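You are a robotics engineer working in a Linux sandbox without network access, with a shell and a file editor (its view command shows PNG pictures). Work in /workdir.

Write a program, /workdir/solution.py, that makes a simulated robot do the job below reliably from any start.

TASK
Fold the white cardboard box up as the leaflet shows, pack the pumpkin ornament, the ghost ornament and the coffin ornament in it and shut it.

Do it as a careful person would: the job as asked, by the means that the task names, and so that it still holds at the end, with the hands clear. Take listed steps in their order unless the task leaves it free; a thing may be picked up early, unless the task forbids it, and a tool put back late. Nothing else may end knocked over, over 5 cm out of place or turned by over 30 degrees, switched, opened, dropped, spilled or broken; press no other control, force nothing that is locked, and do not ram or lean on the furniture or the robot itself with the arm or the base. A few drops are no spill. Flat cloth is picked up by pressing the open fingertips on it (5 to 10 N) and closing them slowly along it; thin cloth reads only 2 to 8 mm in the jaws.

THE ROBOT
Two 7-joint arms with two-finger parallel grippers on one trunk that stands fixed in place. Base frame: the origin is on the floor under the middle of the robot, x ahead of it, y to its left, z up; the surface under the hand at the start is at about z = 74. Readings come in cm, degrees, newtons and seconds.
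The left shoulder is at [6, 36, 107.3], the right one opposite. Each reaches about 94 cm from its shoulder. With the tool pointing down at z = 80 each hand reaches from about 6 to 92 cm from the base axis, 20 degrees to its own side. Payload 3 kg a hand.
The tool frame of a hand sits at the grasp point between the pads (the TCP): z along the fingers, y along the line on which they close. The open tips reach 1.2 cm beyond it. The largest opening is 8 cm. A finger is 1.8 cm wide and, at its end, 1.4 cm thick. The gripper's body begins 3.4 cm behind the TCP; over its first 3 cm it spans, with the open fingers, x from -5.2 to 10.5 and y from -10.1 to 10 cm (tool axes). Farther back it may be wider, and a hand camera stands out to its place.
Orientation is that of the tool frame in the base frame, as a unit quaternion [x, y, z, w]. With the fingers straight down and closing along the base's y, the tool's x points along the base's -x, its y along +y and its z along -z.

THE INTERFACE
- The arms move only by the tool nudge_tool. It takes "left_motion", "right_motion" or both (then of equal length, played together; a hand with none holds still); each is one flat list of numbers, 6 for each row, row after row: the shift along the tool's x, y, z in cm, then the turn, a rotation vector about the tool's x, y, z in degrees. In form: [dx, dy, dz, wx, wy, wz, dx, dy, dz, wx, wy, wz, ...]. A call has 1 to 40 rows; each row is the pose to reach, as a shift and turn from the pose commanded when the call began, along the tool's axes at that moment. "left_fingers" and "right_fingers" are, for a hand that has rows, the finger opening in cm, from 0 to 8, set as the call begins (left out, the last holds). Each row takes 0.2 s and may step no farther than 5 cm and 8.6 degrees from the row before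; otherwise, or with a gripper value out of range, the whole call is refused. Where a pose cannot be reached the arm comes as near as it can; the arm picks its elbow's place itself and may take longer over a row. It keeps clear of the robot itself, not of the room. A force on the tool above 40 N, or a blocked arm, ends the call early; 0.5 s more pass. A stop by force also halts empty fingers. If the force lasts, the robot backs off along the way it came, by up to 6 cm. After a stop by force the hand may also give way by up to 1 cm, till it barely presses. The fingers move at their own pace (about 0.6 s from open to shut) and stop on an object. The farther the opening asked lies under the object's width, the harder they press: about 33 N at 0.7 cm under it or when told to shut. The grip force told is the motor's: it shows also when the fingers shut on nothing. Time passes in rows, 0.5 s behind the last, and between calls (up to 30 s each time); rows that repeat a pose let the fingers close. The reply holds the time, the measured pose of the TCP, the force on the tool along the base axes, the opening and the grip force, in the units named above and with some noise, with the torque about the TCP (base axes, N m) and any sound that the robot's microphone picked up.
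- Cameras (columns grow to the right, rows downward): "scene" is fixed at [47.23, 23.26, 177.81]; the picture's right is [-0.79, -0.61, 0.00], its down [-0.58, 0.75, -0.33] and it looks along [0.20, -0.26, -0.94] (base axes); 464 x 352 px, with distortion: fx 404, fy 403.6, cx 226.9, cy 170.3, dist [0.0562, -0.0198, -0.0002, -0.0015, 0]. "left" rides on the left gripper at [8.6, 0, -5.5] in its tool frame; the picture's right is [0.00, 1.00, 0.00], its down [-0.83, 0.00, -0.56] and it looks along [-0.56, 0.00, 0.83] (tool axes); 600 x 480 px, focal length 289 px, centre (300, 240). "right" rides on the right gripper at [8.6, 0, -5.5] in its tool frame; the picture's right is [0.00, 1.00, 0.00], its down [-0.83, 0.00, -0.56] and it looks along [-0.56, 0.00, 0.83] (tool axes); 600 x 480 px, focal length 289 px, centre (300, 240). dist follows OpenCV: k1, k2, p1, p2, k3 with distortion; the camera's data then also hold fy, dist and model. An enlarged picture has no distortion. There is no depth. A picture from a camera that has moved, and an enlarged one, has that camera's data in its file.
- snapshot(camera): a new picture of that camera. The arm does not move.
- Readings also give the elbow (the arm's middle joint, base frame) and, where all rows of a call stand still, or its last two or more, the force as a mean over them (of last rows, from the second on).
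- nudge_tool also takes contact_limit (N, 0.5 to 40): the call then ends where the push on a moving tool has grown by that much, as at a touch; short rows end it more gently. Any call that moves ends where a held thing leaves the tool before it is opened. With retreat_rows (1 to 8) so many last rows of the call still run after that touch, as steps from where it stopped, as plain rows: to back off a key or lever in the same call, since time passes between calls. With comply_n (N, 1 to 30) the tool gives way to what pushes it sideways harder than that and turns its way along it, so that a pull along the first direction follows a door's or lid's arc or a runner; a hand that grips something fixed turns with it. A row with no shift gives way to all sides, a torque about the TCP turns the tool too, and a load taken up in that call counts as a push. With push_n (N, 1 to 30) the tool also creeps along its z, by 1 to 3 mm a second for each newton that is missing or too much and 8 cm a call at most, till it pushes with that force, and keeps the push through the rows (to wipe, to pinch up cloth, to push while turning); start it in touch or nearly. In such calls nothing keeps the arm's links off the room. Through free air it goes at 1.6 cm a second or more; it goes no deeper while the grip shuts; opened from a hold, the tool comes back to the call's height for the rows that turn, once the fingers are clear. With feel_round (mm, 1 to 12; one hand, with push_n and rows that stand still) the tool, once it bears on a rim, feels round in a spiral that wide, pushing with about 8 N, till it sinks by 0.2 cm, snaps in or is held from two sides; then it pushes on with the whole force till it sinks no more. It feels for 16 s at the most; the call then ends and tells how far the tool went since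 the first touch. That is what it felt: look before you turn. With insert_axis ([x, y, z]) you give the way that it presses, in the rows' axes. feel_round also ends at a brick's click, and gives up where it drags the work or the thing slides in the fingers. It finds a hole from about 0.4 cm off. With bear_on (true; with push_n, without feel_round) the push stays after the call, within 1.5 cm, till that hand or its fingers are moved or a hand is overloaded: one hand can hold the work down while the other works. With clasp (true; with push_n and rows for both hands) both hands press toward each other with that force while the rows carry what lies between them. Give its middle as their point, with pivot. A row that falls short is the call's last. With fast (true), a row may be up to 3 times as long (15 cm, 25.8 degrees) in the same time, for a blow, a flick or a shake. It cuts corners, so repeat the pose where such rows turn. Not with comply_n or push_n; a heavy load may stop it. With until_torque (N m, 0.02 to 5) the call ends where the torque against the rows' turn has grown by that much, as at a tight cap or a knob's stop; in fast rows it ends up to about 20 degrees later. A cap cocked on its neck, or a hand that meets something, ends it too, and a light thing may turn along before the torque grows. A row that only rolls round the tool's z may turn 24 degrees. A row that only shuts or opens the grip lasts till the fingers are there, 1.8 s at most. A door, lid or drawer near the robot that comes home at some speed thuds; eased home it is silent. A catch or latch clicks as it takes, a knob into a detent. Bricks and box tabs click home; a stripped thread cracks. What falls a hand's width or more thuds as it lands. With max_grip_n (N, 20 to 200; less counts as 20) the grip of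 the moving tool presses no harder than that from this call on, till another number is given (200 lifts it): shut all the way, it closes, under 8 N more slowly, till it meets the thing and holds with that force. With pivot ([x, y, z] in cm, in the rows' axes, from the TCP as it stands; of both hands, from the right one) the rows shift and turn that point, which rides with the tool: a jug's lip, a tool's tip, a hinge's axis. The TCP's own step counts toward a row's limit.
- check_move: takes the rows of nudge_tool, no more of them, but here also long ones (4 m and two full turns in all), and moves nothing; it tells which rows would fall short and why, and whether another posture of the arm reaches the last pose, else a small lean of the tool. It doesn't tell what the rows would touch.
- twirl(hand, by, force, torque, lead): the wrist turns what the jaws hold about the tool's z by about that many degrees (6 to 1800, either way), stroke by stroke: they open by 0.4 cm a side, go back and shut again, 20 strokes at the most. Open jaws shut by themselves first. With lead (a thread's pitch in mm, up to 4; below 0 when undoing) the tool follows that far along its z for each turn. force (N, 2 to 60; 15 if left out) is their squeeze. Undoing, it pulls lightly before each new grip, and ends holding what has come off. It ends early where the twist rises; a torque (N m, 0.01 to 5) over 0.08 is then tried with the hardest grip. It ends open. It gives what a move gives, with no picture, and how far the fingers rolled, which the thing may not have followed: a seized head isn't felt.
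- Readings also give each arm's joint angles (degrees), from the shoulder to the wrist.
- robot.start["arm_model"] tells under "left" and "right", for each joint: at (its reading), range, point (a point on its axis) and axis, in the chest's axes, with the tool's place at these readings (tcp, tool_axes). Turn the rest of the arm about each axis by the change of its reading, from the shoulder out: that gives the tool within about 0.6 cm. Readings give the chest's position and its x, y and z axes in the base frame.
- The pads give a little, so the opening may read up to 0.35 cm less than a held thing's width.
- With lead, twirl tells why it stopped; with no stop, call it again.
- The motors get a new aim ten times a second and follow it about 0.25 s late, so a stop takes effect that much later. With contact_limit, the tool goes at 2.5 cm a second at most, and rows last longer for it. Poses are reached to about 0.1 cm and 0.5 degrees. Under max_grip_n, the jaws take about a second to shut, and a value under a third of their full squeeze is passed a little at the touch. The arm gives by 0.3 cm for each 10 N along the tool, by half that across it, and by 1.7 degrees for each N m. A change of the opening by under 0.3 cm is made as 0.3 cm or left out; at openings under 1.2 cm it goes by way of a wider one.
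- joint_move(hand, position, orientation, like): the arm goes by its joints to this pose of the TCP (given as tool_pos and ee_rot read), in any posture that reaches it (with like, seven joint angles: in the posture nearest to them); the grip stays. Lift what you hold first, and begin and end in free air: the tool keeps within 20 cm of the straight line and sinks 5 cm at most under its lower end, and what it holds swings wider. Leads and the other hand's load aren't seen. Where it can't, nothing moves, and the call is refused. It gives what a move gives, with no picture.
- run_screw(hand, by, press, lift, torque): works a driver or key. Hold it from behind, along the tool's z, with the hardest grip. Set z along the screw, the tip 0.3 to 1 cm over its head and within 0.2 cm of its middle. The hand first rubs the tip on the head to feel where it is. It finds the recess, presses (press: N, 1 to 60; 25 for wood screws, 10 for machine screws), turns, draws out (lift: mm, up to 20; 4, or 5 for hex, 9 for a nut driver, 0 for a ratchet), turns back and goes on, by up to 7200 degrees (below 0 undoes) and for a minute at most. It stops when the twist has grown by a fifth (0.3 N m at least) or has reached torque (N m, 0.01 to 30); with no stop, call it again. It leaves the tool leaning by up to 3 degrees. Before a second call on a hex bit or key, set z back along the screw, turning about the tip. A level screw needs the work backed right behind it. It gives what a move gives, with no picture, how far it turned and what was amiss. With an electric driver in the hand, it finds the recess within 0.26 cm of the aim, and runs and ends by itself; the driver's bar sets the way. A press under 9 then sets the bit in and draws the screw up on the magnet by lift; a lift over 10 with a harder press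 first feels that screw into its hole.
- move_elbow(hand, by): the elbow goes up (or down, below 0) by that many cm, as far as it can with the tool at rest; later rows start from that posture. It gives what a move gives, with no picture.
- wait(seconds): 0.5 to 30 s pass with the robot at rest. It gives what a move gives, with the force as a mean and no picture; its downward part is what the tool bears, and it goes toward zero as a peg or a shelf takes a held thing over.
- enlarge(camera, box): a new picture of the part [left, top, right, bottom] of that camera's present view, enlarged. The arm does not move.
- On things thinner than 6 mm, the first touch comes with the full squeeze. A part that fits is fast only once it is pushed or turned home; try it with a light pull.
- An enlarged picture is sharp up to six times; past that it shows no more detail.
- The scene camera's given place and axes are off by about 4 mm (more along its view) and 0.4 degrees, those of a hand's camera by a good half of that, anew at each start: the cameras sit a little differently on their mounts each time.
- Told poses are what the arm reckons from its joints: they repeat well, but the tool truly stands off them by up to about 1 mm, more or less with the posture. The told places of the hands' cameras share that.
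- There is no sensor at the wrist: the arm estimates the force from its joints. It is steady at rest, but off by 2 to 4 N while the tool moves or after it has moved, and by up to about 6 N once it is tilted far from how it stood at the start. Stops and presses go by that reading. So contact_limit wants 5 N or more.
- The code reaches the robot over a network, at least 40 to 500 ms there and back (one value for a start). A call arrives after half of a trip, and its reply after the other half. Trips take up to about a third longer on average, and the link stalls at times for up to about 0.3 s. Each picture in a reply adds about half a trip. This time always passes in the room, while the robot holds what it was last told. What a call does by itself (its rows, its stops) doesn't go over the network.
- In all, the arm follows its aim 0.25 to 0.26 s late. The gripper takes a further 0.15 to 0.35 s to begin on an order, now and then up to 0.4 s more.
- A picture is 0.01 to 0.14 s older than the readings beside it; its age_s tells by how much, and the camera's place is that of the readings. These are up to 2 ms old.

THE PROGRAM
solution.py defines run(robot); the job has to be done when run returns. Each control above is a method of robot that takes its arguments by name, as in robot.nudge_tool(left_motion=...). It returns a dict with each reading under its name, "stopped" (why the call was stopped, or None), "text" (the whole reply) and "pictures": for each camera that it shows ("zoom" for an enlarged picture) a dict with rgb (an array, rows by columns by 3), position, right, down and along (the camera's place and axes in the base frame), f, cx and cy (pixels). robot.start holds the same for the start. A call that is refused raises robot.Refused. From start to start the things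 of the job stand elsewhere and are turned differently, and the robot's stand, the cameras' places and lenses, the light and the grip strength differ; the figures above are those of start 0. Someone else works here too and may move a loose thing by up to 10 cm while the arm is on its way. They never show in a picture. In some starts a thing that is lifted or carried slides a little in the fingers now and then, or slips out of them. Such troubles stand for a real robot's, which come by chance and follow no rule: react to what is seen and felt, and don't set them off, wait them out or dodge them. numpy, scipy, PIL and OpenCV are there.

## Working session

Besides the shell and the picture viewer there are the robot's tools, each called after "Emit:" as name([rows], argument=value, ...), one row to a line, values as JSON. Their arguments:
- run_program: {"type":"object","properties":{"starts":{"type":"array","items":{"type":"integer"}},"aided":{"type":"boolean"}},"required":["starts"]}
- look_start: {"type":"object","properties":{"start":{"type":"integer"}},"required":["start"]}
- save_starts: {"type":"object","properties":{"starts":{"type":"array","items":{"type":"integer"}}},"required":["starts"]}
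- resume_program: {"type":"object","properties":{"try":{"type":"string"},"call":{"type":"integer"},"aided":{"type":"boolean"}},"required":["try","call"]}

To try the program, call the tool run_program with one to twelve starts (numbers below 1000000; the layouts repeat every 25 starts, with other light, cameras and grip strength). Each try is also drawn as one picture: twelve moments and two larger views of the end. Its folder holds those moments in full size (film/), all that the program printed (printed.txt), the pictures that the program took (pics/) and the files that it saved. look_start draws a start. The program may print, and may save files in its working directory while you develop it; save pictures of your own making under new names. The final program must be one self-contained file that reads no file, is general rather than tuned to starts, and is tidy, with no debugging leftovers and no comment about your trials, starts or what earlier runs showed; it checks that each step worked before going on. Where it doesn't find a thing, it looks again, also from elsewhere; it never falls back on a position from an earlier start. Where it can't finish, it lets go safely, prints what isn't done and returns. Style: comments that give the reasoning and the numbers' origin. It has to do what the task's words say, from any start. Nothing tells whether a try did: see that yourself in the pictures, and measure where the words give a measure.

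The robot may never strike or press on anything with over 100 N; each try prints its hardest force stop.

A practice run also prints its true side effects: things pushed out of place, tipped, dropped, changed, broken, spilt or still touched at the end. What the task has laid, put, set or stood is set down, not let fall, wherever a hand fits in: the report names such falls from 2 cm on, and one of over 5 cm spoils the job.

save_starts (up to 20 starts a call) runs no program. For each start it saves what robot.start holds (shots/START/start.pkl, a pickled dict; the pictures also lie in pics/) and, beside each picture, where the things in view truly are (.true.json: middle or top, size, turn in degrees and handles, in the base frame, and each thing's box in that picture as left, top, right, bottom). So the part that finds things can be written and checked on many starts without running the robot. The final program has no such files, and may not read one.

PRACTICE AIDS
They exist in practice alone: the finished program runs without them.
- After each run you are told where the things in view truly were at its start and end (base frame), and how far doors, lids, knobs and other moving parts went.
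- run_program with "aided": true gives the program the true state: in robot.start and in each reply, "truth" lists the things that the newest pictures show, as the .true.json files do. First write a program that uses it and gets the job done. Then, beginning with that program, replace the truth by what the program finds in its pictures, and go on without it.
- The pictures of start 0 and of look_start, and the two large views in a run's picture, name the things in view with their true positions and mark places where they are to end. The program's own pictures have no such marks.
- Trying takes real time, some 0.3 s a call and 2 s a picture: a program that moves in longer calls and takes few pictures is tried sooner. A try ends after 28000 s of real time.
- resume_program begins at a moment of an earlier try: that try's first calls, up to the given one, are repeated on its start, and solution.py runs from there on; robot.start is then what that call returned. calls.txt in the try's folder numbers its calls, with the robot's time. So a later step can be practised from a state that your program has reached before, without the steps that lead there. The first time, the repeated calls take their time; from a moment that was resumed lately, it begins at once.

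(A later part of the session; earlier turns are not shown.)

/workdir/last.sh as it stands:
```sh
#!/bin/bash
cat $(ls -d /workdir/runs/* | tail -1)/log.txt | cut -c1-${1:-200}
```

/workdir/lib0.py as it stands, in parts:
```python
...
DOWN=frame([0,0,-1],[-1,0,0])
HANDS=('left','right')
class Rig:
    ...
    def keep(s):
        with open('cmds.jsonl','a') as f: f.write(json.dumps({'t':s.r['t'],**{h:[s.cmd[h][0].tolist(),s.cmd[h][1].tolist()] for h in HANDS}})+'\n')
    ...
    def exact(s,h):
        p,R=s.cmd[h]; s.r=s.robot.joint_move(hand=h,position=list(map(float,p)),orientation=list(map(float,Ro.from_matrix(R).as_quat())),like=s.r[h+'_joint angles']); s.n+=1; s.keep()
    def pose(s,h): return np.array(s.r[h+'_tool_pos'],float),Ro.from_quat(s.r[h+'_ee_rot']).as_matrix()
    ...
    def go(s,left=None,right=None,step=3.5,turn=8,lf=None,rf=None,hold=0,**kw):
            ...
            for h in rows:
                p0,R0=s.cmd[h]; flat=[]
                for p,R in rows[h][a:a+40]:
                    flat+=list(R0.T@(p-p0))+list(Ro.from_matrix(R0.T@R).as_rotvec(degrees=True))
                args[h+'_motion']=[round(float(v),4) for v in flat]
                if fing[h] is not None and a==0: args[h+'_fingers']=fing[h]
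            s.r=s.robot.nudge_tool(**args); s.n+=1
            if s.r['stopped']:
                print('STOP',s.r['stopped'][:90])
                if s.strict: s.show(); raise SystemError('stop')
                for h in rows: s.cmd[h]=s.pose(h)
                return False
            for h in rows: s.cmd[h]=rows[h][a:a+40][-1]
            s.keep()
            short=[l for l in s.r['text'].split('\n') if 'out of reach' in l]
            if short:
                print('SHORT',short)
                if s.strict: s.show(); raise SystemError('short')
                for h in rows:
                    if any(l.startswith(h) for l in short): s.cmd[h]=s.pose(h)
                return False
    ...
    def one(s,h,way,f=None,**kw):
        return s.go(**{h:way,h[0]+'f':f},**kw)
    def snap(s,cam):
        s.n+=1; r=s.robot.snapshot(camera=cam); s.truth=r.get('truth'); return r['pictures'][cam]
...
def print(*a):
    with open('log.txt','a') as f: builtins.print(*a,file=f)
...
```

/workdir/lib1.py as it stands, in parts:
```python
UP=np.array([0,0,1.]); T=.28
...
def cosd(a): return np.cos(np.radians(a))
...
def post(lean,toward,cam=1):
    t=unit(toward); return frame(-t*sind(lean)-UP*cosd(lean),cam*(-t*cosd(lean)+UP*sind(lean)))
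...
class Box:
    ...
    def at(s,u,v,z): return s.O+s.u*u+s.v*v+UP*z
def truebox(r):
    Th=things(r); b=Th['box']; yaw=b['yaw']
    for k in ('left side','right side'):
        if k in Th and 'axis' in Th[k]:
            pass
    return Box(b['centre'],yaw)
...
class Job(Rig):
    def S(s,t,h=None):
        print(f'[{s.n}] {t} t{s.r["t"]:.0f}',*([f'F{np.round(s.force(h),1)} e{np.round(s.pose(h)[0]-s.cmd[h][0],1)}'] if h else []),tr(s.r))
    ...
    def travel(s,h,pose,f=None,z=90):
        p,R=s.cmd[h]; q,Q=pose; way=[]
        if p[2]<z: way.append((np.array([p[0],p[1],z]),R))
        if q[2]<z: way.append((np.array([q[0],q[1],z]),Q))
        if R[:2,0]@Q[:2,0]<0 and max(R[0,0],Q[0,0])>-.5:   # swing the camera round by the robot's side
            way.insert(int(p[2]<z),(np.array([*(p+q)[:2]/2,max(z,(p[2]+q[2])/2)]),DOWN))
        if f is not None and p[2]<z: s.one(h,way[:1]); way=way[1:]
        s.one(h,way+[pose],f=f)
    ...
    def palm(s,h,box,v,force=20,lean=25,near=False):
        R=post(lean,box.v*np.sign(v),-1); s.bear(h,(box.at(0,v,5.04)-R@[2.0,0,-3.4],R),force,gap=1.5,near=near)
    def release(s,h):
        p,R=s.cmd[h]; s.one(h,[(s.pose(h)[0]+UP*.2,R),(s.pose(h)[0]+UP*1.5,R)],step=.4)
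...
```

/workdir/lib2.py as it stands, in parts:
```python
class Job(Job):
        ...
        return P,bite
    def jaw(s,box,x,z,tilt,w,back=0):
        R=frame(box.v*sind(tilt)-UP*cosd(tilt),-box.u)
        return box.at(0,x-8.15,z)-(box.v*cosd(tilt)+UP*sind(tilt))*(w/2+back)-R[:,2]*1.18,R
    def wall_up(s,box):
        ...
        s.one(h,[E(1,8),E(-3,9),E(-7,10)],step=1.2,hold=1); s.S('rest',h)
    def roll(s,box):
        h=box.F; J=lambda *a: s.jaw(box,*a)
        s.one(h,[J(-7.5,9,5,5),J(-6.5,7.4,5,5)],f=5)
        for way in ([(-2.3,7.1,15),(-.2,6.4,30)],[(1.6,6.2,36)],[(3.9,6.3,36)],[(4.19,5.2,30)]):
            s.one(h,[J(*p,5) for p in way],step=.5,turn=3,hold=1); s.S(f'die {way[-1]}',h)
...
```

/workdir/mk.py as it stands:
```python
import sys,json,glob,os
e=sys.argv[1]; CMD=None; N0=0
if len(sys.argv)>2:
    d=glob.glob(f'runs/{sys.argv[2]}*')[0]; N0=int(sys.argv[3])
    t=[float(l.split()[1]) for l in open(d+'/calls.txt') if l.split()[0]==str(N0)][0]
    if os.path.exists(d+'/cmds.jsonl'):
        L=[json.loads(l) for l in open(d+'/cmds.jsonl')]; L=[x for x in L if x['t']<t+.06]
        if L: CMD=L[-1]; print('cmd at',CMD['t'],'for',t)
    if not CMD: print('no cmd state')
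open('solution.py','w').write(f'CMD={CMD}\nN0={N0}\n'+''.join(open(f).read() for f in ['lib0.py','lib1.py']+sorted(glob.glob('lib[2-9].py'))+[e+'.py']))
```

```bash
cd /workdir
python3 - <<'E'
s=open('/workdir/lib2.py').read()
s=s.replace("def jaw(s,box,x,z,tilt,w,back=0):","def jaw(s,box,x,z,tilt,w,back=0,u=0):").replace("return box.at(0,x-8.15,z)-(box.v*cosd(tilt)","return box.at(u,x-8.15,z)-(box.v*cosd(tilt)")
a=s.index("    def roll(");
s=s[:a]+'''    def roll(s,box,u=-5):
        h=box.F; J=lambda *a: s.jaw(box,*a,u=u); w=4.6
        s.one(h,[J(-7.5,9,5,w),J(-6.5,7.4,5,w)],f=w)
        for way in ([(-2.3,7.4,15),(-.2,6.9,30),(1.6,6.6,36),(3.6,6.4,36)],[(3.1,6.2,36)],[(3.3,5.52,32)]):
            s.one(h,[J(*p,w) for p in way],step=.5,turn=3,hold=1); s.S(f'die {way[-1]}',h)
        for p in ((3.26,4.4,26,4.2),(3,3.6,20,3.6),(2.63,3,15,3),(2.17,2.55,10,2.4),(1.62,2.18,5,1.8),(1.15,2,0,1.3),(.78,1.9,0,.92)):
            s.one(h,[J(*p)],step=.4,turn=3,hold=2,f=p[3] if p[3]>1 else 0); s.S(f'die {p} w{s.r[h+"_grip_width"]}',h); s.hear()
    def hear(s):
        for l in s.r['text'].split('\\n'):
            if 'sound' in l.lower() or 'click' in l.lower(): print(l[:150])
    def square(s,box):
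        R=post(0,-box.v,-1); p=box.at(0,-7.88,4.45+1.18)
        s.travel(box.F,(p+UP*2,R),f=8); s.release(box.B)
        s.one(box.F,[(p+UP*1.1,R)],step=.5); s.one(box.F,[(p+UP*.2,R)],step=.2,hold=1); s.S('ears down',box.F)
        s.one(box.F,[(p,R)],f=6.2,hold=5); s.S('drawn',box.F)
        s.palm(box.B,box,6.5,force=24,lean=30,near=True)
        s.one(box.F,[(p+UP*3,R)],step=1); s.S('squared')
'''
open('/workdir/lib2.py','w').write(s)
E
python3 mk.py e17 026 80
```

```text
cmd at 219.3 for 219.5
```

Emit:
resume_program(try="026_start0", call=80, aided=true)

```text
start 0: the program crashed; ended at 305 s after 36 calls; force stops 0; side effects: order box front is still touched; order box inner is still touched; order box right side is still touched; order box left side is still touched; picture: runs/033_start0/film.png
truly, at the start (base frame, cm): white cardboard box middle [75.0, 21.7, 74.1], turned 157.0 degrees; pumpkin ornament middle [61.0, -20.6, 75.8], turned -94.0 degrees; white cardboard box inside top [74.9, 21.5, 74.3], turned 157.0 degrees; ghost ornament middle [69.5, -21.1, 75.8], turned -94.0 degrees; coffin ornament middle [78.3, -21.7, 75.8], turned -94.0 degrees; white cardboard box right back ear middle [61.5, 16.0, 74.1], turned to 0.0 degrees (shut 90.0, open 0.0); white cardboard box right side middle [65.7, 25.7, 74.1], turned to -0.0 degrees (shut 90.0, open 0.0); white cardboard box right lid wing middle [58.3, 6.0, 74.1], turned to 0.0 degrees (shut 90.0, open 0.0); white cardboard box lid flap middle [63.0, -6.2, 74.1], turned to 0.0 degrees (shut 90.0, open 0.0); ornament board middle [69.5, -21.1, 74.4], turned -94.0 degrees; white cardboard box right front ear middle [70.0, 35.6, 74.1], turned to -0.0 degrees (shut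 90.0, open 0.0); white cardboard box back wall middle [70.8, 11.9, 74.1], turned to -0.0 degrees (shut 90.0, open 0.0); white cardboard box lid middle [66.8, 2.7, 74.1], turned to 0.0 degrees (shut 90.0, open 0.0); white cardboard box front wall middle [79.2, 31.4, 74.1], turned to -0.0 degrees (shut 90.0, open 0.0); pumpkin lid middle [78.6, -36.5, 77.7], turned -90.0 degrees; white cardboard box wall top middle [80.3, 34.0, 74.1], turned to -0.0 degrees (shut 90.0, open 0.0)
truly, at the end (base frame, cm): white cardboard box middle [62.3, 21.5, 74.1], turned 180.0 degrees; pumpkin ornament middle [61.0, -20.6, 75.8], turned -94.0 degrees; white cardboard box inside top [62.3, 21.3, 74.3], turned 180.0 degrees; ghost ornament middle [69.5, -21.1, 75.8], turned -94.0 degrees; coffin ornament middle [78.3, -21.7, 75.8], turned -94.0 degrees; white cardboard box right front ear middle [57.6, 29.4, 76.5], turned to 89.6 degrees (shut 90.0, open 0.0); white cardboard box inner wall middle [62.3, 28.4, 76.9], turned to 87.4 degrees (shut 90.0, open 0.0); white cardboard box front wall middle [62.3, 29.7, 76.6], turned to 88.4 degrees (shut 90.0, open 0.0); white cardboard box wall top middle [62.3, 29.5, 79.1], turned to 76.5 degrees (shut 90.0, open 0.0); white cardboard box right back ear middle [57.4, 13.8, 76.5], turned to 91.3 degrees (shut 90.0, open 0.0); white cardboard box left back ear middle [67.1, 13.6, 76.5], turned to 89.2 degrees (shut 90.0, open 0.0); white cardboard box back wall middle [62.2, 10.9, 74.1], turned to -0.0 degrees (shut 90.0, open 0.0); white cardboard box right side middle [54.7, 21.5, 76.6], turned to 91.7 degrees (shut 90.0, open 0.0); white cardboard box left side middle [69.9, 21.5, 76.6], turned to 91.4 degrees (shut 90.0, open 0.0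); white cardboard box left front ear middle [66.9, 29.3, 76.5], turned to 89.6 degrees (shut 90.0, open 0.0); white cardboard box lid middle [62.2, 0.8, 74.1], turned to -0.0 degrees (shut 90.0, open 0.0)
truly, parts that move: white cardboard box right back ear turns from 90 (shut) to 0 (open) degrees: 0 at the start, 0 to 91.4 on the way, 91.3 at the end; white cardboard box right side turns from 90 (shut) to 0 (open) degrees: -0 at the start, -0 to 92 on the way, 91.7 at the end; white cardboard box right lid wing turns from 90 (shut) to 0 (open) degrees: 0 at the start, 0 to 0 on the way, 0 at the end; white cardboard box lid flap turns from 90 (shut) to 0 (open) degrees: 0 at the start, 0 to 0 on the way, 0 at the end; white cardboard box right front ear turns from 90 (shut) to 0 (open) degrees: -0 at the start, -0 to 90.8 on the way, 89.6 at the end; white cardboard box back wall turns from 90 (shut) to 0 (open) degrees: -0 at the start, -0 to -0 on the way, -0 at the end; white cardboard box lid turns from 90 (shut) to 0 (open) degrees: 0 at the start, 0 to 0 on the way, -0 at the end; white cardboard box front wall turns from 90 (shut) to 0 (open) degrees: -0 at the start, -0 to 90.6 on the way, 88.4 at the end
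Traceback (most recent call last):
  File "solution.py", line 258, in run
    g.square(box); box=truebox(g.r); g.wall_up(box); g.roll(box)
                                                     ~~~~~~^^^^^
  File "solution.py", line 245, in roll
    s.one(h,[J(*p)],step=.4,turn=3,hold=2,f=p[3] if p[3]>1 else 0); s.S(f'die {p} w{s.r[h+"_grip_width"]}',h); s.hear()
    ~~~~~^^^^^^^^^^^^^^^^^^^^^^^^^^^^^^^^^^^^^^^^^^^^^^^^^^^^^^^^^
  File "solution.py", line 67, in one
    return s.go(**{h:way,h[0]+'f':f},**kw)
           ~~~~^^^^^^^^^^^^^^^^^^^^^^^^^^^
  File "solution.py", line 52, in go
    if s.strict: s.show(); raise SystemError('stop')
                           ^^^^^^^^^^^^^^^^^^^^^^^^^
SystemError: stop
```

```bash
cd /workdir && ./last.sh 300
```

```text
[80] start t220 box[61.8,21.5,74.1]y-180t0 rbe=91 lbe=89 rfe=91 lfe=89 RS=85 LS=80
[85] ears down t232 F[-4.9 -1.5 11.4] e[0.1 0.  0.5] box[62.1,21.6,74.2]y180t0 RS=86 LS=84
[86] drawn t234 F[-0.7 -1.2  8.5] e[-0.   0.1  0.3] box[62.2,21.6,74.2]y180t0 RS=92 LS=92
[92] bear d1.72 F23 off[-0.1  -0.12 -0.37] t244 F[-3.5 -1.2 23.4] e[0.2 0.1 1.4] box[62.2,21.6,74.1]y180t0
[93] squared t245 
[97] pushed z74.01 bite0.42 lag0.22 t256 F[ 0.7  4.7 -2.1] e[0.  0.2 0. ] 
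[98] lifted t261 F[0.5 8.1 1.7] e[0.  0.3 0.2] box[62.2,21.5,74.1]y180t0 FW=1 top=29 IW=15
[99] off t263 F[ 1.1 -2.7  0.6] e[-0.  0.  0.] FW=-0 top=9 IW=-0
[102] sweep t271 F[ 0.9  2.8 -1.5] e[-0.   0.1  0.2] FW=11 top=25 IW=10
[103] sweep t275 F[-0.8  0.6  0.6] e[-0.   0.   0.1] FW=70 top=21 IW=3
[104] sweep t277 F[-1.4  4.5  0.4] e[-0.   0.1  0.1] FW=90
[106] over t284 F[-2.3  5.   5.4] e[0.  0.3 0.3] box[62.3,21.5,74.1]y180t0 lfe=92 top=64 IW=9
[107] rest t287 F[ 0.8 -1.5 -1.6] e[-0.1 -0.   0.1] lfe=90 FW=51 top=32 IW=2
[109] die (3.6, 6.4, 36) t296 F[-0.6  0.6 -0.5] e[ 0.  -0.   0.2] FW=90 top=62 IW=8
[110] die (3.1, 6.2, 36) t297 F[ 1.1 -3.7  2.6] e[-0.  -0.1  0.2] FW=88 top=65
[111] die (3.3, 5.52, 32) t298 F[-2.3 -2.   3.7] e[-0.  -0.   0.2] top=77
[112] die (3.26, 4.4, 26, 4.2) w4.28 t299 F[0.4 0.7 6.7] e[-0.   0.   0.2] top=79 IW=28
[113] die (3, 3.6, 20, 3.6) w3.6 t301 F[-0.5 -1.6  4.5] e[ 0.  -0.1  0.2] IW=46
[114] die (2.63, 3, 15, 3) w3.02 t302 F[-0.5 -2.3  4.8] e[ 0.  -0.1  0.2] IW=58
[115] die (2.17, 2.55, 10, 2.4) w2.35 t304 F[ 1.4 -2.6  3.9] e[ 0.  -0.   0.2] rfe=90 IW=72
STOP stopped in row 4 (left hand): the held thing left the tool; the commanded pose is now the 
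[116]  t=305.2 | l p[57.2  29.09 77.55] e[0.   0.12 0.05] 4.8d F[ 0.6 -1.6  3.9] w1.75 | r p[61.8  18.22 76.75] e[0.25 0.03 1.37] 1.0d F[-3.2 -1.1  1.4] w0.0
```

```bash
cd /workdir
cat > e18.py <<'E'
def run(robot):
    g=Job(robot); box=truebox(g.r); g.S('start'); h=box.F; J=lambda *a: g.jaw(box,*a,u=-5); g.strict=False
    g.one(h,[J(2.2,2.2,4,2.4)],step=.4,turn=3,hold=1); g.S('m',h)
    g.one(h,[g.cmd[h]],f=1.7); g.S(f'c w{g.r[h+"_grip_width"]}',h); g.hear()
    g.one(h,[J(1.3,2.0,0,1.7)],step=.4,turn=3,hold=1); g.S('m',h); g.hear()
    g.one(h,[g.cmd[h]],f=0); g.S(f'c w{g.r[h+"_grip_width"]}',h); print(g.r['text'])
    g.one(h,[J(1.3,1.7,0,1.7)],step=.15,hold=1); g.S(f'down w{g.r[h+"_grip_width"]}',h); g.hear()
    g.one(h,[g.cmd[h]],f=3); g.S('open',h); g.hear()
    g.one(h,[J(1.3,8,0,1.7)],step=1.5); g.S('up',h)
    g.release(box.B); g.travel(box.B,(box.at(0,20,18),post(20,box.v))); g.S('free')
    g.travel(h,(box.at(4,-4,14),DOWN)); g.snap('left')
E
python3 mk.py e18 033 115
```

```text
cmd at 303.6 for 303.6
```

Emit:
resume_program(try="033_start0", call=115, aided=true)

```text
start 0: the program ran to its end; ended at 325 s after 11 calls; force stops 0; side effects: none; picture: runs/034_start0/film.png
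truly, at the start (base frame, cm): white cardboard box middle [75.0, 21.7, 74.1], turned 157.0 degrees; pumpkin ornament middle [61.0, -20.6, 75.8], turned -94.0 degrees; white cardboard box inside top [74.9, 21.5, 74.3], turned 157.0 degrees; ghost ornament middle [69.5, -21.1, 75.8], turned -94.0 degrees; coffin ornament middle [78.3, -21.7, 75.8], turned -94.0 degrees; white cardboard box right back ear middle [61.5, 16.0, 74.1], turned to 0.0 degrees (shut 90.0, open 0.0); white cardboard box right side middle [65.7, 25.7, 74.1], turned to -0.0 degrees (shut 90.0, open 0.0); white cardboard box right lid wing middle [58.3, 6.0, 74.1], turned to 0.0 degrees (shut 90.0, open 0.0); white cardboard box lid flap middle [63.0, -6.2, 74.1], turned to 0.0 degrees (shut 90.0, open 0.0); ornament board middle [69.5, -21.1, 74.4], turned -94.0 degrees; white cardboard box right front ear middle [70.0, 35.6, 74.1], turned to -0.0 degrees (shut 90.0, open 0.0); white cardboard box back wall middle [70.8, 11.9, 74.1], turned to -0.0 degrees (shut 90.0, open 0.0); white cardboard box lid middle [66.8, 2.7, 74.1], turned to 0.0 degrees (shut 90.0, open 0.0); white cardboard box front wall middle [79.2, 31.4, 74.1], turned to -0.0 degrees (shut 90.0, open 0.0); pumpkin lid middle [78.6, -36.5, 77.7], turned -90.0 degrees; white cardboard box wall top middle [80.3, 34.0, 74.1], turned to -0.0 degrees (shut 90.0, open 0.0)
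truly, at the end (base frame, cm): white cardboard box middle [62.3, 22.6, 74.2], turned 180.0 degrees; pumpkin ornament middle [61.0, -20.6, 75.8], turned -94.0 degrees; white cardboard box inside top [62.3, 22.4, 74.3], turned 180.0 degrees; coffin ornament middle [78.3, -21.7, 75.8], turned -94.0 degrees; white cardboard box inner wall middle [62.4, 31.4, 79.6], turned to 61.1 degrees (shut 90.0, open 0.0); white cardboard box left front ear middle [67.4, 30.4, 76.9], turned to 88.8 degrees (shut 90.0, open 0.0); white cardboard box left side middle [70.3, 22.5, 76.6], turned to 82.8 degrees (shut 90.0, open 0.0); white cardboard box wall top middle [62.4, 33.7, 78.4], turned to 44.8 degrees (shut 90.0, open 0.0); white cardboard box front wall middle [62.4, 32.3, 76.1], turned to 52.0 degrees (shut 90.0, open 0.0); white cardboard box right front ear middle [57.4, 30.5, 76.8], turned to 89.1 degrees (shut 90.0, open 0.0); white cardboard box left back ear middle [67.5, 14.6, 76.9], turned to 87.9 degrees (shut 90.0, open 0.0); white cardboard box right side middle [54.5, 22.6, 76.6], turned to 85.0 degrees (shut 90.0, open 0.0); white cardboard box right back ear middle [57.2, 14.8, 76.8], turned to 90.7 degrees (shut 90.0, open 0.0); white cardboard box lid middle [62.2, 1.9, 74.1], turned to -0.0 degrees (shut 90.0, open 0.0); white cardboard box back wall middle [62.3, 12.0, 74.2], turned to -0.0 degrees (shut 90.0, open 0.0); white cardboard box left lid wing middle [71.3, 1.5, 74.2], turned to 0.1 degrees (shut 90.0, open 0.0)
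truly, parts that move: white cardboard box right back ear turns from 90 (shut) to 0 (open) degrees: 0 at the start, 0 to 91.4 on the way, 90.7 at the end; white cardboard box right side turns from 90 (shut) to 0 (open) degrees: -0 at the start, -0 to 92 on the way, 85 at the end; white cardboard box right lid wing turns from 90 (shut) to 0 (open) degrees: 0 at the start, 0 to 0 on the way, 0 at the end; white cardboard box lid flap turns from 90 (shut) to 0 (open) degrees: 0 at the start, 0 to 0 on the way, 0 at the end; white cardboard box right front ear turns from 90 (shut) to 0 (open) degrees: -0 at the start, -0 to 90.8 on the way, 89.1 at the end; white cardboard box back wall turns from 90 (shut) to 0 (open) degrees: -0 at the start, -0 to -0 on the way, -0 at the end; white cardboard box lid turns from 90 (shut) to 0 (open) degrees: 0 at the start, 0 to 0 on the way, -0 at the end; white cardboard box front wall turns from 90 (shut) to 0 (open) degrees: -0 at the start, -0 to 90.6 on the way, 52 at the end
```

```bash
cd /workdir && ./last.sh 200 | grep -v "^left_\|^right_\|^chest"
```

```text
[115] start t304 box[62.3,21.5,74.1]y180t0 rbe=91 lbe=89 rfe=90 lfe=90 RS=92 LS=92 FW=87 top=79 IW=72
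[116] m t305 F[-1.9  1.1  7.7] e[-0.   0.1  0.2] IW=76
STOP stopped in row 1 (left hand): the held thing left the tool; the commanded pose is now the 
[117] c w1.73 t307 F[ 0.3 -0.3  0. ] e[0. 0. 0.] box[62.3,21.3,74.2]y-180t0 RS=89 LS=90 FW=88 top=73 IW=92
STOP stopped in row 3 (left hand): the held thing left the tool; the commanded pose is now the 
[118] m t308 F[ 0.8 -3.6  3.3] e[0. 0. 0.] box[62.4,21.6,74.1]y180t0 LS=88 top=76
[119] c w0.93 t309 F[ 0.5 -3.1  1. ] e[-0.  0.  0.] box[62.4,21.4,74.2]y180t0 RS=88 FW=90 top=70 IW=110
t: 309.1
left joints allow a turn about the tool's z of: [260.0, -80.0]
[120] down w0.93 t310 F[ 0.3 -2.9  8.5] e[ 0.1 -0.   0.4] box[62.4,21.4,74.1]y180t0
[121] open t312 F[ 1.8 -3.9  1.7] e[ 0.1 -0.   0.5] box[62.4,21.8,74.1]y180t0 FW=88 top=64 IW=89
[122] up t314 F[ 0.9 -3.7 -1.6] e[ 0.1 -0.   0. ] box[62.3,22.6,74.1]y180t0 lbe=88 RS=86 LS=83 FW=52 top=45 IW=61
[124] free t323 box[62.3,22.6,74.2]y180t0 RS=85
```

```bash
cd /workdir
python3 - <<'E'
s=open('/workdir/lib0.py').read()
s=s.replace("""                for h in rows: s.cmd[h]=s.pose(h)
                return False
            for h in rows: s.cmd[h]=rows""","""                for h in HANDS: s.cmd[h]=s.pose(h)
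                s.keep(); return False
            for h in rows: s.cmd[h]=rows""")
s=s.replace("print('STOP',s.r['stopped'][:90])","print('STOP',s.r['stopped'][:60])")
open('/workdir/lib0.py','w').write(s)
E
cat > e18.py <<'E'
def run(robot):
    g=Job(robot); box=truebox(g.r); g.S('start'); h=box.F; J=lambda *a: g.jaw(box,*a,u=-5); g.strict=False
    def do(tag,p,f=None,**kw):
        for i in range(3):
            if g.one(h,[p],f=f,**kw): break
        g.S(f'{tag} w{g.r[h+"_grip_width"]} g{g.r[h+"_grasp_force"]}',h); g.hear()
    g.release(box.B); g.travel(box.B,(box.at(0,20,18),post(20,box.v))); g.S('free')
    do('a',J(2.17,2.4,8,2.4),f=2.4,step=.4,turn=3,hold=2)
    do('b',J(1.6,1.8,0,1.7),f=1.7,step=.4,turn=3,hold=2)
    do('c',J(1.55,.9,0,1.7),step=.25,hold=2)
    do('d',J(1.55,.3,0,1.7),step=.15,hold=2)
    do('e',J(1.3,.3,0,1.7),f=0,hold=6,max_grip_n=20)
    do('f',J(1.3,-.1,0,1.7),step=.15,hold=2)
    do('g',J(1.3,-.4,0,1.7),step=.15,hold=2)
    g.one(h,[J(1.3,.8,0,1.7)],step=.5); g.one(h,[g.cmd[h]],f=3); g.S('open',h); g.hear()
    g.one(h,[J(1.3,8,0,1.7)],step=1.5); g.S('up',h)
    g.travel(h,(box.at(4,-4,14),DOWN)); g.snap('left')
E
python3 mk.py e18 033 114
```

```text
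cmd at 302.2 for 302.2
```

Emit:
resume_program(try="033_start0", call=114, aided=true)

```text
start 0: the program ran to its end; ended at 335 s after 16 calls; force stops 2, the hardest at 40 N; side effects: none; picture: runs/035_start0/film.png
truly, at the start (base frame, cm): white cardboard box middle [75.0, 21.7, 74.1], turned 157.0 degrees; pumpkin ornament middle [61.0, -20.6, 75.8], turned -94.0 degrees; white cardboard box inside top [74.9, 21.5, 74.3], turned 157.0 degrees; ghost ornament middle [69.5, -21.1, 75.8], turned -94.0 degrees; coffin ornament middle [78.3, -21.7, 75.8], turned -94.0 degrees; white cardboard box right back ear middle [61.5, 16.0, 74.1], turned to 0.0 degrees (shut 90.0, open 0.0); white cardboard box right side middle [65.7, 25.7, 74.1], turned to -0.0 degrees (shut 90.0, open 0.0); white cardboard box right lid wing middle [58.3, 6.0, 74.1], turned to 0.0 degrees (shut 90.0, open 0.0); white cardboard box lid flap middle [63.0, -6.2, 74.1], turned to 0.0 degrees (shut 90.0, open 0.0); ornament board middle [69.5, -21.1, 74.4], turned -94.0 degrees; white cardboard box right front ear middle [70.0, 35.6, 74.1], turned to -0.0 degrees (shut 90.0, open 0.0); white cardboard box back wall middle [70.8, 11.9, 74.1], turned to -0.0 degrees (shut 90.0, open 0.0); white cardboard box lid middle [66.8, 2.7, 74.1], turned to 0.0 degrees (shut 90.0, open 0.0); white cardboard box front wall middle [79.2, 31.4, 74.1], turned to -0.0 degrees (shut 90.0, open 0.0); pumpkin lid middle [78.6, -36.5, 77.7], turned -90.0 degrees; white cardboard box wall top middle [80.3, 34.0, 74.1], turned to -0.0 degrees (shut 90.0, open 0.0)
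truly, at the end (base frame, cm): white cardboard box middle [62.1, 21.3, 74.2], turned 180.0 degrees; pumpkin ornament middle [61.0, -20.6, 75.8], turned -94.0 degrees; white cardboard box inside top [62.1, 21.1, 74.3], turned 180.0 degrees; coffin ornament middle [78.3, -21.7, 75.8], turned -94.0 degrees; white cardboard box wall top middle [62.2, 29.1, 79.1], turned to 82.2 degrees (shut 90.0, open 0.0); white cardboard box inner wall middle [62.2, 28.8, 76.7], turned to 96.9 degrees (shut 90.0, open 0.0); white cardboard box left side middle [69.8, 21.3, 76.6], turned to 88.9 degrees (shut 90.0, open 0.0); white cardboard box front wall middle [62.2, 29.5, 76.6], turned to 89.5 degrees (shut 90.0, open 0.0); white cardboard box left back ear middle [67.0, 13.4, 76.7], turned to 88.8 degrees (shut 90.0, open 0.0); white cardboard box right side middle [54.4, 21.3, 76.6], turned to 88.9 degrees (shut 90.0, open 0.0); white cardboard box lid middle [62.0, 0.6, 74.1], turned to -0.0 degrees (shut 90.0, open 0.0); white cardboard box right back ear middle [57.1, 13.5, 76.7], turned to 91.0 degrees (shut 90.0, open 0.0); white cardboard box left lid wing middle [71.1, 0.2, 74.2], turned to 0.1 degrees (shut 90.0, open 0.0); white cardboard box back wall middle [62.1, 10.7, 74.1], turned to -0.0 degrees (shut 90.0, open 0.0); white cardboard box right lid wing middle [53.0, 0.3, 74.2], turned to 0.1 degrees (shut 90.0, open 0.0); white cardboard box lid flap middle [62.0, -9.1, 74.2], turned to 0.0 degrees (shut 90.0, open 0.0)
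truly, parts that move: white cardboard box right back ear turns from 90 (shut) to 0 (open) degrees: 0 at the start, 0 to 91.4 on the way, 91 at the end; white cardboard box right side turns from 90 (shut) to 0 (open) degrees: -0 at the start, -0 to 92 on the way, 88.9 at the end; white cardboard box right lid wing turns from 90 (shut) to 0 (open) degrees: 0 at the start, 0 to 0.1 on the way, 0.1 at the end; white cardboard box lid flap turns from 90 (shut) to 0 (open) degrees: 0 at the start, 0 to 0 on the way, 0 at the end; white cardboard box right front ear turns from 90 (shut) to 0 (open) degrees: -0 at the start, -0 to 90.8 on the way, 89.6 at the end; white cardboard box back wall turns from 90 (shut) to 0 (open) degrees: -0 at the start, -0 to 0.1 on the way, -0 at the end; white cardboard box lid turns from 90 (shut) to 0 (open) degrees: 0 at the start, 0 to 0 on the way, -0 at the end; white cardboard box front wall turns from 90 (shut) to 0 (open) degrees: -0 at the start, -0 to 90.6 on the way, 89.5 at the end
```

```bash
cd /workdir && ./last.sh 200
```

```text
[114] start t302 box[62.3,21.5,74.1]y180t0 rbe=91 lbe=89 rfe=91 lfe=90 RS=92 LS=92 FW=88 top=79 IW=58
[116] free t311 box[62.2,21.6,74.1]y180t0 rfe=89 RS=88 LS=88 top=83 IW=55
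[117] a w2.42 g1.6 t313 F[-0.6 -1.6  3.6] e[ 0.1 -0.1  0.1] box[62.3,21.4,74.2]y180t0 top=90 IW=62
[118] b w1.9 g7.4 t315 F[ 0.  -2.7  9.2] e[ 0.1 -0.1  0.4] box[62.4,21.3,74.1]y180t0 FW=89 IW=72
[119] c w1.98 g13.6 t316 F[-3.4 -5.4 21.2] e[ 0.2 -0.2  1. ] 
[120] d w2.05 g16.3 t318 F[-6.  -4.3 29.1] e[ 0.2 -0.3  1.3] IW=73
[121] e w2.0 g18.2 t320 F[-5.4 -7.6 29.2] e[ 0.2 -0.5  1.3] top=88 IW=74
[122] f w2.0 g18.5 t322 F[-7.7 -7.1 35.2] e[ 0.3 -0.5  1.6] IW=76
STOP stopped in row 4 (left hand): the force on the tool passed i
STOP stopped in row 12 (left hand): the force on the tool passed 
[125] g w0.95 g19.7 t329 F[-1.7 -5.3 26. ] e[ 0.3 -0.2  1.1] box[62.4,21.2,74.2]y180t0 FW=90 top=83 IW=98
[127] open t331 F[ 2.8 -0.7  1.1] e[ 0.  -0.1 -0.1] box[62.1,21.3,74.2]y180t0 IW=97
[128] up t333 F[-0.7 -1.9 -0.9] e[ 0. -0. -0.] 
```

```bash
cd /workdir
python3 - <<'E'
s=open('/workdir/lib2.py').read()
s=s.replace("if 'sound' in l.lower() or 'click' in l.lower(): print(l[:150])","if not l.startswith(('left','right','chest','t:','stopped')): print('HEAR',l[:150])")
open('/workdir/lib2.py','w').write(s)
E
cat > e18.py <<'E'
def run(robot):
    g=Job(robot); box=truebox(g.r); g.S('start'); h=box.F; J=lambda *a: g.jaw(box,*a,u=-5); g.strict=False
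    def do(tag,p,f=None,**kw):
        for i in range(3):
            ok=g.one(h,[p],f=f,**kw); g.hear()
            if ok: break
        g.S(f'{tag} w{g.r[h+"_grip_width"]} g{g.r[h+"_grasp_force"]}',h)
    do('b',J(1.45,2.6,2,1.6),f=1.6,step=.4,turn=3,hold=2)
    do('c',J(1.1,2.6,0,1.2),f=1.2,step=.4,turn=3,hold=3)
    do('d',J(1.1,.9,0,1.2),step=.25,hold=2)
    do('e',J(1.1,.9,0,1.2),f=0,hold=6,max_grip_n=20); print(list(g.r))
    do('f',J(1.1,.2,0,1.2),step=.15,hold=2)
    do('g',J(1.1,-.3,0,1.2),step=.15,hold=2)
    g.one(h,[J(1.1,.8,0,1.2)],step=.5); g.one(h,[g.cmd[h]],f=3); g.S('open',h); g.hear()
    g.one(h,[J(1.3,8,0,1.7)],step=1.5); g.S('up',h)
    g.travel(h,(box.at(4,-4,14),DOWN)); g.snap('left')
E
python3 mk.py e18 035 117
```

```text
cmd at 313.0 for 313.0
```

Emit:
resume_program(try="035_start0", call=117, aided=true)

```text
start 0: the program ran to its end; ended at 336 s after 13 calls; force stops 2, the hardest at 41 N; side effects: none; picture: runs/036_start0/film.png
truly, at the start (base frame, cm): white cardboard box middle [75.0, 21.7, 74.1], turned 157.0 degrees; pumpkin ornament middle [61.0, -20.6, 75.8], turned -94.0 degrees; white cardboard box inside top [74.9, 21.5, 74.3], turned 157.0 degrees; ghost ornament middle [69.5, -21.1, 75.8], turned -94.0 degrees; coffin ornament middle [78.3, -21.7, 75.8], turned -94.0 degrees; white cardboard box right back ear middle [61.5, 16.0, 74.1], turned to 0.0 degrees (shut 90.0, open 0.0); white cardboard box right side middle [65.7, 25.7, 74.1], turned to -0.0 degrees (shut 90.0, open 0.0); white cardboard box right lid wing middle [58.3, 6.0, 74.1], turned to 0.0 degrees (shut 90.0, open 0.0); white cardboard box lid flap middle [63.0, -6.2, 74.1], turned to 0.0 degrees (shut 90.0, open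 0.0); ornament board middle [69.5, -21.1, 74.4], turned -94.0 degrees; white cardboard box right front ear middle [70.0, 35.6, 74.1], turned to -0.0 degrees (shut 90.0, open 0.0); white cardboard box back wall middle [70.8, 11.9, 74.1], turned to -0.0 degrees (shut 90.0, open 0.0); white cardboard box lid middle [66.8, 2.7, 74.1], turned to 0.0 degrees (shut 90.0, open 0.0); white cardboard box front wall middle [79.2, 31.4, 74.1], turned to -0.0 degrees (shut 90.0, open 0.0); pumpkin lid middle [78.6, -36.5, 77.7], turned -90.0 degrees; white cardboard box wall top middle [80.3, 34.0, 74.1], turned to -0.0 degrees (shut 90.0, open 0.0)
truly, at the end (base frame, cm): white cardboard box middle [62.1, 21.2, 74.2], turned -180.0 degrees; pumpkin ornament middle [61.0, -20.6, 75.8], turned -94.0 degrees; white cardboard box inside top [62.1, 21.0, 74.3], turned -180.0 degrees; coffin ornament middle [78.3, -21.7, 75.8], turned -94.0 degrees; white cardboard box wall top middle [62.1, 29.1, 79.1], turned to 79.5 degrees (shut 90.0, open 0.0); white cardboard box inner wall middle [62.1, 28.7, 76.8], turned to 99.5 degrees (shut 90.0, open 0.0); white cardboard box left side middle [69.8, 21.2, 76.6], turned to 88.8 degrees (shut 90.0, open 0.0); white cardboard box front wall middle [62.1, 29.4, 76.6], turned to 89.5 degrees (shut 90.0, open 0.0); white cardboard box left back ear middle [67.1, 13.4, 76.7], turned to 88.8 degrees (shut 90.0, open 0.0); white cardboard box right side middle [54.4, 21.2, 76.6], turned to 88.8 degrees (shut 90.0, open 0.0); white cardboard box lid middle [62.2, 0.5, 74.2], turned to -0.0 degrees (shut 90.0, open 0.0); white cardboard box right back ear middle [57.2, 13.4, 76.7], turned to 90.9 degrees (shut 90.0, open 0.0); white cardboard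 box left lid wing middle [71.3, 0.2, 74.2], turned to 0.1 degrees (shut 90.0, open 0.0); white cardboard box back wall middle [62.2, 10.6, 74.2], turned to 0.0 degrees (shut 90.0, open 0.0); white cardboard box right lid wing middle [53.1, 0.1, 74.2], turned to 0.0 degrees (shut 90.0, open 0.0); white cardboard box lid flap middle [62.2, -9.1, 74.1], turned to 0.0 degrees (shut 90.0, open 0.0)
truly, parts that move: white cardboard box right back ear turns from 90 (shut) to 0 (open) degrees: 0 at the start, 0 to 91.3 on the way, 90.9 at the end; white cardboard box right side turns from 90 (shut) to 0 (open) degrees: -0 at the start, -0 to 89.2 on the way, 88.8 at the end; white cardboard box right lid wing turns from 90 (shut) to 0 (open) degrees: 0 at the start, 0 to 0 on the way, 0 at the end; white cardboard box lid flap turns from 90 (shut) to 0 (open) degrees: 0 at the start, 0 to 0 on the way, 0 at the end; white cardboard box right front ear turns from 90 (shut) to 0 (open) degrees: -0 at the start, -0 to 91.1 on the way, 89.6 at the end; white cardboard box back wall turns from 90 (shut) to 0 (open) degrees: -0 at the start, -0.1 to 1 on the way, 0 at the end; white cardboard box lid turns from 90 (shut) to 0 (open) degrees: 0 at the start, 0 to 0.1 on the way, -0 at the end; white cardboard box front wall turns from 90 (shut) to 0 (open) degrees: -0 at the start, -0 to 90.5 on the way, 89.5 at the end
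```

```bash
cd /workdir && ./last.sh 400
```

```text
[117] start t313 box[62.3,21.4,74.2]y180t0 rbe=91 lbe=89 rfe=90 lfe=90 RS=89 LS=89 FW=88 top=90 IW=62
[118] b w1.75 g6.7 t314 F[ 0.5 -2.9 -0.7] e[ 0.  -0.1  0. ] box[62.3,21.4,74.2]y180t1 IW=73
[119] c w1.68 g19.4 t316 F[-0.2 -3.8  2.3] e[ 0.  -0.   0.1] box[62.3,21.6,74.3]y180t1 BW=1 top=86 IW=78
[120] d w1.7 g20.2 t319 F[-11.4  -0.6  34.1] e[ 0.1 -0.1  1.4] box[62.4,21.6,74.1]y180t0 lfe=91 BW=0 FW=90 top=82 IW=81
[121] e w1.7 g19.4 t321 F[-9.3 -0.7 33.9] e[ 0.1 -0.1  1.4] IW=82
['stopped', 'text', 't', 'left_tool_pos', 'left_ee_rot', 'left_force', 'left_mean force', 'left_torque', 'left_grip_width', 'left_grasp_force', 'left_joint angles', 'left_elbow', 'right_tool_pos', 'right_ee_rot', 'right_force', 'right_mean force', 'right_torque', 'right_grip_width', 'right_grasp_force', 'right_joint angles', 'right_elbow', "left joints allow a turn about the tool's z of", 'chest p
STOP stopped in row 7 (left hand): the force on the tool passed i
HEAR stops so far: 1, the hardest at 40 N
HEAR stops so far: 1, the hardest at 40 N
[123] f w1.35 g17.1 t326 F[-1.8  2.4 26.2] e[0.4 0.  1.1] box[62.4,21.4,74.1]y180t0 rfe=91 top=70 IW=104
STOP stopped in row 2 (left hand): the force on the tool passed i
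HEAR stops so far: 2, the hardest at 41 N
HEAR heard: click, click
HEAR stops so far: 2, the hardest at 41 N
[125] g w0.95 g20.3 t330 F[-3.4  0.  23.6] e[0.3 0.  1. ] box[62.4,21.3,74.2]y-180t0 rfe=90 lfe=90 top=80 IW=100
[127] open t332 F[ 1.4 -2.4  0.5] e[ 0. -0. -0.] box[62.1,21.2,74.2]y-180t0 IW=100
HEAR stops so far: 2, the hardest at 41 N
[128] up t334 F[-0.8 -2.6 -1.6] e[-0.  0. -0.] 
```

```bash
cd /workdir
cat > e18.py <<'E'
def run(robot):
    g=Job(robot); box=truebox(g.r); g.S('start'); h=box.F; J=lambda *a: g.jaw(box,*a,u=-5); g.strict=False
    def do(tag,p,f=None,**kw):
        for i in range(3):
            ok=g.one(h,[p],f=f,**kw); g.hear()
            if ok: break
        g.S(f'{tag} w{g.r[h+"_grip_width"]} g{g.r[h+"_grasp_force"]}',h)
    do('a',J(2.8,1.3,3,3),step=.3,turn=3,hold=1)
    do('b',J(1.9,1.25,0,2.1),f=2.1,step=.2,turn=3,hold=2)
    g.release(box.B); g.S('free')
    do('c',J(1.7,1.25,0,2.1),f=0,step=.2,turn=3,hold=6)
    do('e',g.cmd[h],f=0,hold=4,max_grip_n=20)
    do('f',J(1.7,.5,0,2.1),step=.15,hold=2)
    do('g',J(1.7,-.2,0,2.1),step=.15,hold=2)
    g.one(h,[J(1.7,.9,0,2.1)],step=.5); g.one(h,[g.cmd[h]],f=3); g.S('open',h); g.hear()
    g.one(h,[J(1.3,8,0,1.7)],step=1.5); g.S('up',h)
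    g.travel(box.B,(box.at(0,20,18),post(20,box.v))); g.exact(box.B)
    g.travel(h,(box.at(4,-4,14),DOWN)); g.exact(h); g.snap('left')
E
python3 mk.py e18 033 114
```

```text
cmd at 302.2 for 302.2
```

Emit:
resume_program(try="033_start0", call=114, aided=true)

```text
start 0: the program crashed; ended at 325 s after 12 calls; force stops 1, the hardest at 85 N; side effects: none; picture: runs/037_start0/film.png
truly, at the start (base frame, cm): white cardboard box middle [75.0, 21.7, 74.1], turned 157.0 degrees; pumpkin ornament middle [61.0, -20.6, 75.8], turned -94.0 degrees; white cardboard box inside top [74.9, 21.5, 74.3], turned 157.0 degrees; ghost ornament middle [69.5, -21.1, 75.8], turned -94.0 degrees; coffin ornament middle [78.3, -21.7, 75.8], turned -94.0 degrees; white cardboard box right back ear middle [61.5, 16.0, 74.1], turned to 0.0 degrees (shut 90.0, open 0.0); white cardboard box right side middle [65.7, 25.7, 74.1], turned to -0.0 degrees (shut 90.0, open 0.0); white cardboard box right lid wing middle [58.3, 6.0, 74.1], turned to 0.0 degrees (shut 90.0, open 0.0); white cardboard box lid flap middle [63.0, -6.2, 74.1], turned to 0.0 degrees (shut 90.0, open 0.0); ornament board middle [69.5, -21.1, 74.4], turned -94.0 degrees; white cardboard box right front ear middle [70.0, 35.6, 74.1], turned to -0.0 degrees (shut 90.0, open 0.0); white cardboard box back wall middle [70.8, 11.9, 74.1], turned to -0.0 degrees (shut 90.0, open 0.0); white cardboard box lid middle [66.8, 2.7, 74.1], turned to 0.0 degrees (shut 90.0, open 0.0); white cardboard box front wall middle [79.2, 31.4, 74.1], turned to -0.0 degrees (shut 90.0, open 0.0); pumpkin lid middle [78.6, -36.5, 77.7], turned -90.0 degrees; white cardboard box wall top middle [80.3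, 34.0, 74.1], turned to -0.0 degrees (shut 90.0, open 0.0)
truly, at the end (base frame, cm): white cardboard box middle [62.2, 21.3, 74.2], turned 180.0 degrees; pumpkin ornament middle [61.0, -20.6, 75.8], turned -94.0 degrees; white cardboard box inside top [62.2, 21.1, 74.3], turned 180.0 degrees; ghost ornament middle [69.5, -21.1, 75.8], turned -94.0 degrees; coffin ornament middle [78.3, -21.7, 75.8], turned -94.0 degrees; white cardboard box wall top middle [62.2, 29.1, 79.1], turned to 76.3 degrees (shut 90.0, open 0.0); white cardboard box right front ear middle [57.4, 29.1, 76.7], turned to 89.6 degrees (shut 90.0, open 0.0); white cardboard box inner wall middle [62.2, 28.8, 76.8], turned to 102.6 degrees (shut 90.0, open 0.0); white cardboard box front wall middle [62.2, 29.5, 76.6], turned to 89.6 degrees (shut 90.0, open 0.0); white cardboard box right side middle [54.5, 21.3, 76.6], turned to 88.6 degrees (shut 90.0, open 0.0); white cardboard box right back ear middle [57.2, 13.5, 76.7], turned to 91.1 degrees (shut 90.0, open 0.0); white cardboard box left back ear middle [67.1, 13.4, 76.7], turned to 88.9 degrees (shut 90.0, open 0.0); white cardboard box left side middle [69.9, 21.3, 76.6], turned to 88.6 degrees (shut 90.0, open 0.0); white cardboard box back wall middle [62.2, 10.7, 74.2], turned to 0.0 degrees (shut 90.0, open 0.0); white cardboard box lid middle [62.1, 0.6, 74.2], turned to -0.1 degrees (shut 90.0, open 0.0); white cardboard box right lid wing middle [53.0, 0.3, 74.2], turned to 0.0 degrees (shut 90.0, open 0.0)
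truly, parts that move: white cardboard box right back ear turns from 90 (shut) to 0 (open) degrees: 0 at the start, 0 to 91.3 on the way, 91.1 at the end; white cardboard box right side turns from 90 (shut) to 0 (open) degrees: -0 at the start, -0 to 91.7 on the way, 88.6 at the end; white cardboard box right lid wing turns from 90 (shut) to 0 (open) degrees: 0 at the start, 0 to 0 on the way, 0 at the end; white cardboard box lid flap turns from 90 (shut) to 0 (open) degrees: 0 at the start, 0 to 0 on the way, 0 at the end; white cardboard box right front ear turns from 90 (shut) to 0 (open) degrees: -0 at the start, -0 to 90.6 on the way, 89.6 at the end; white cardboard box back wall turns from 90 (shut) to 0 (open) degrees: -0 at the start, -0.1 to 0.1 on the way, 0 at the end; white cardboard box lid turns from 90 (shut) to 0 (open) degrees: 0 at the start, -0.1 to 0 on the way, -0.1 at the end; white cardboard box front wall turns from 90 (shut) to 0 (open) degrees: -0 at the start, -0 to 89.9 on the way, 89.6 at the end
Traceback (most recent call last):
  File "solution.py", line 272, in run
    g.travel(box.B,(box.at(0,20,18),post(20,box.v))); g.exact(box.B)
                                                      ~~~~~~~^^^^^^^
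  File "solution.py", line 22, in exact
    p,R=s.cmd[h]; s.r=s.robot.joint_move(hand=h,position=list(map(float,p)),orientation=list(map(float,Ro.from_matrix(R).as_quat())),like=s.r[h+'_joint angles']); s.n+=1; s.keep()
                      ~~~~~~~~~~~~~~~~~~^^^^^^^^^^^^^^^^^^^^^^^^^^^^^^^^^^^^^^^^^^^^^^^^^^^^^^^^^^^^^^^^^^^^^^^^^^^^^^^^^^^^^^^^^^^^^^^^^^^^^^^^^^^^^^^^^^^^^^^^^
Refused: it found no way there; nothing moved
```

```bash
cd /workdir && ./last.sh 400
```

```text
[114] start t302 box[62.3,21.5,74.1]y180t0 rbe=91 lbe=89 rfe=91 lfe=90 RS=92 LS=92 FW=88 top=79 IW=58
[115] a w3.05 g1.1 t304 F[ 0.3 -1.5  4.8] e[-0.  -0.   0.2] rfe=90 IW=72
[116] b w2.15 g3.0 t305 F[ 2.2 -0.6  2.9] e[-0.  -0.   0.1] FW=88 top=77 IW=87
STOP stopped in row 9 (left hand): the held thing left the tool; 
[117] free t308 box[62.3,21.4,74.1]y180t0
[118] c w0.93 g32.7 t311 F[-1.7 -2.6  5.9] e[0. 0. 0.] box[62.3,21.1,74.2]y180t0 RS=88 LS=88 FW=90 top=72 IW=108
[119] e w0.93 g20.0 t312 F[-2.2 -2.9  7. ] e[0. 0. 0.] 
[120] f w0.93 g20.2 t314 F[-8.2 -1.3 24.2] e[0.  0.  0.8] top=73 IW=107
[121] g w0.93 g20.0 t316 F[-5.4 -0.9 23.9] e[ 0.1 -0.   0.9] box[62.4,21.1,74.2]y180t0 top=77 IW=103
[123] open t320 F[-1.  -2.3  0.2] e[-0. -0.  0.] box[62.2,21.3,74.2]y180t0
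[124] up t321 F[ 0.9 -1.7  0.6] e[-0.  -0.   0.1] 
STOP stopped in row 17 (right hand): the force on the tool passed
```

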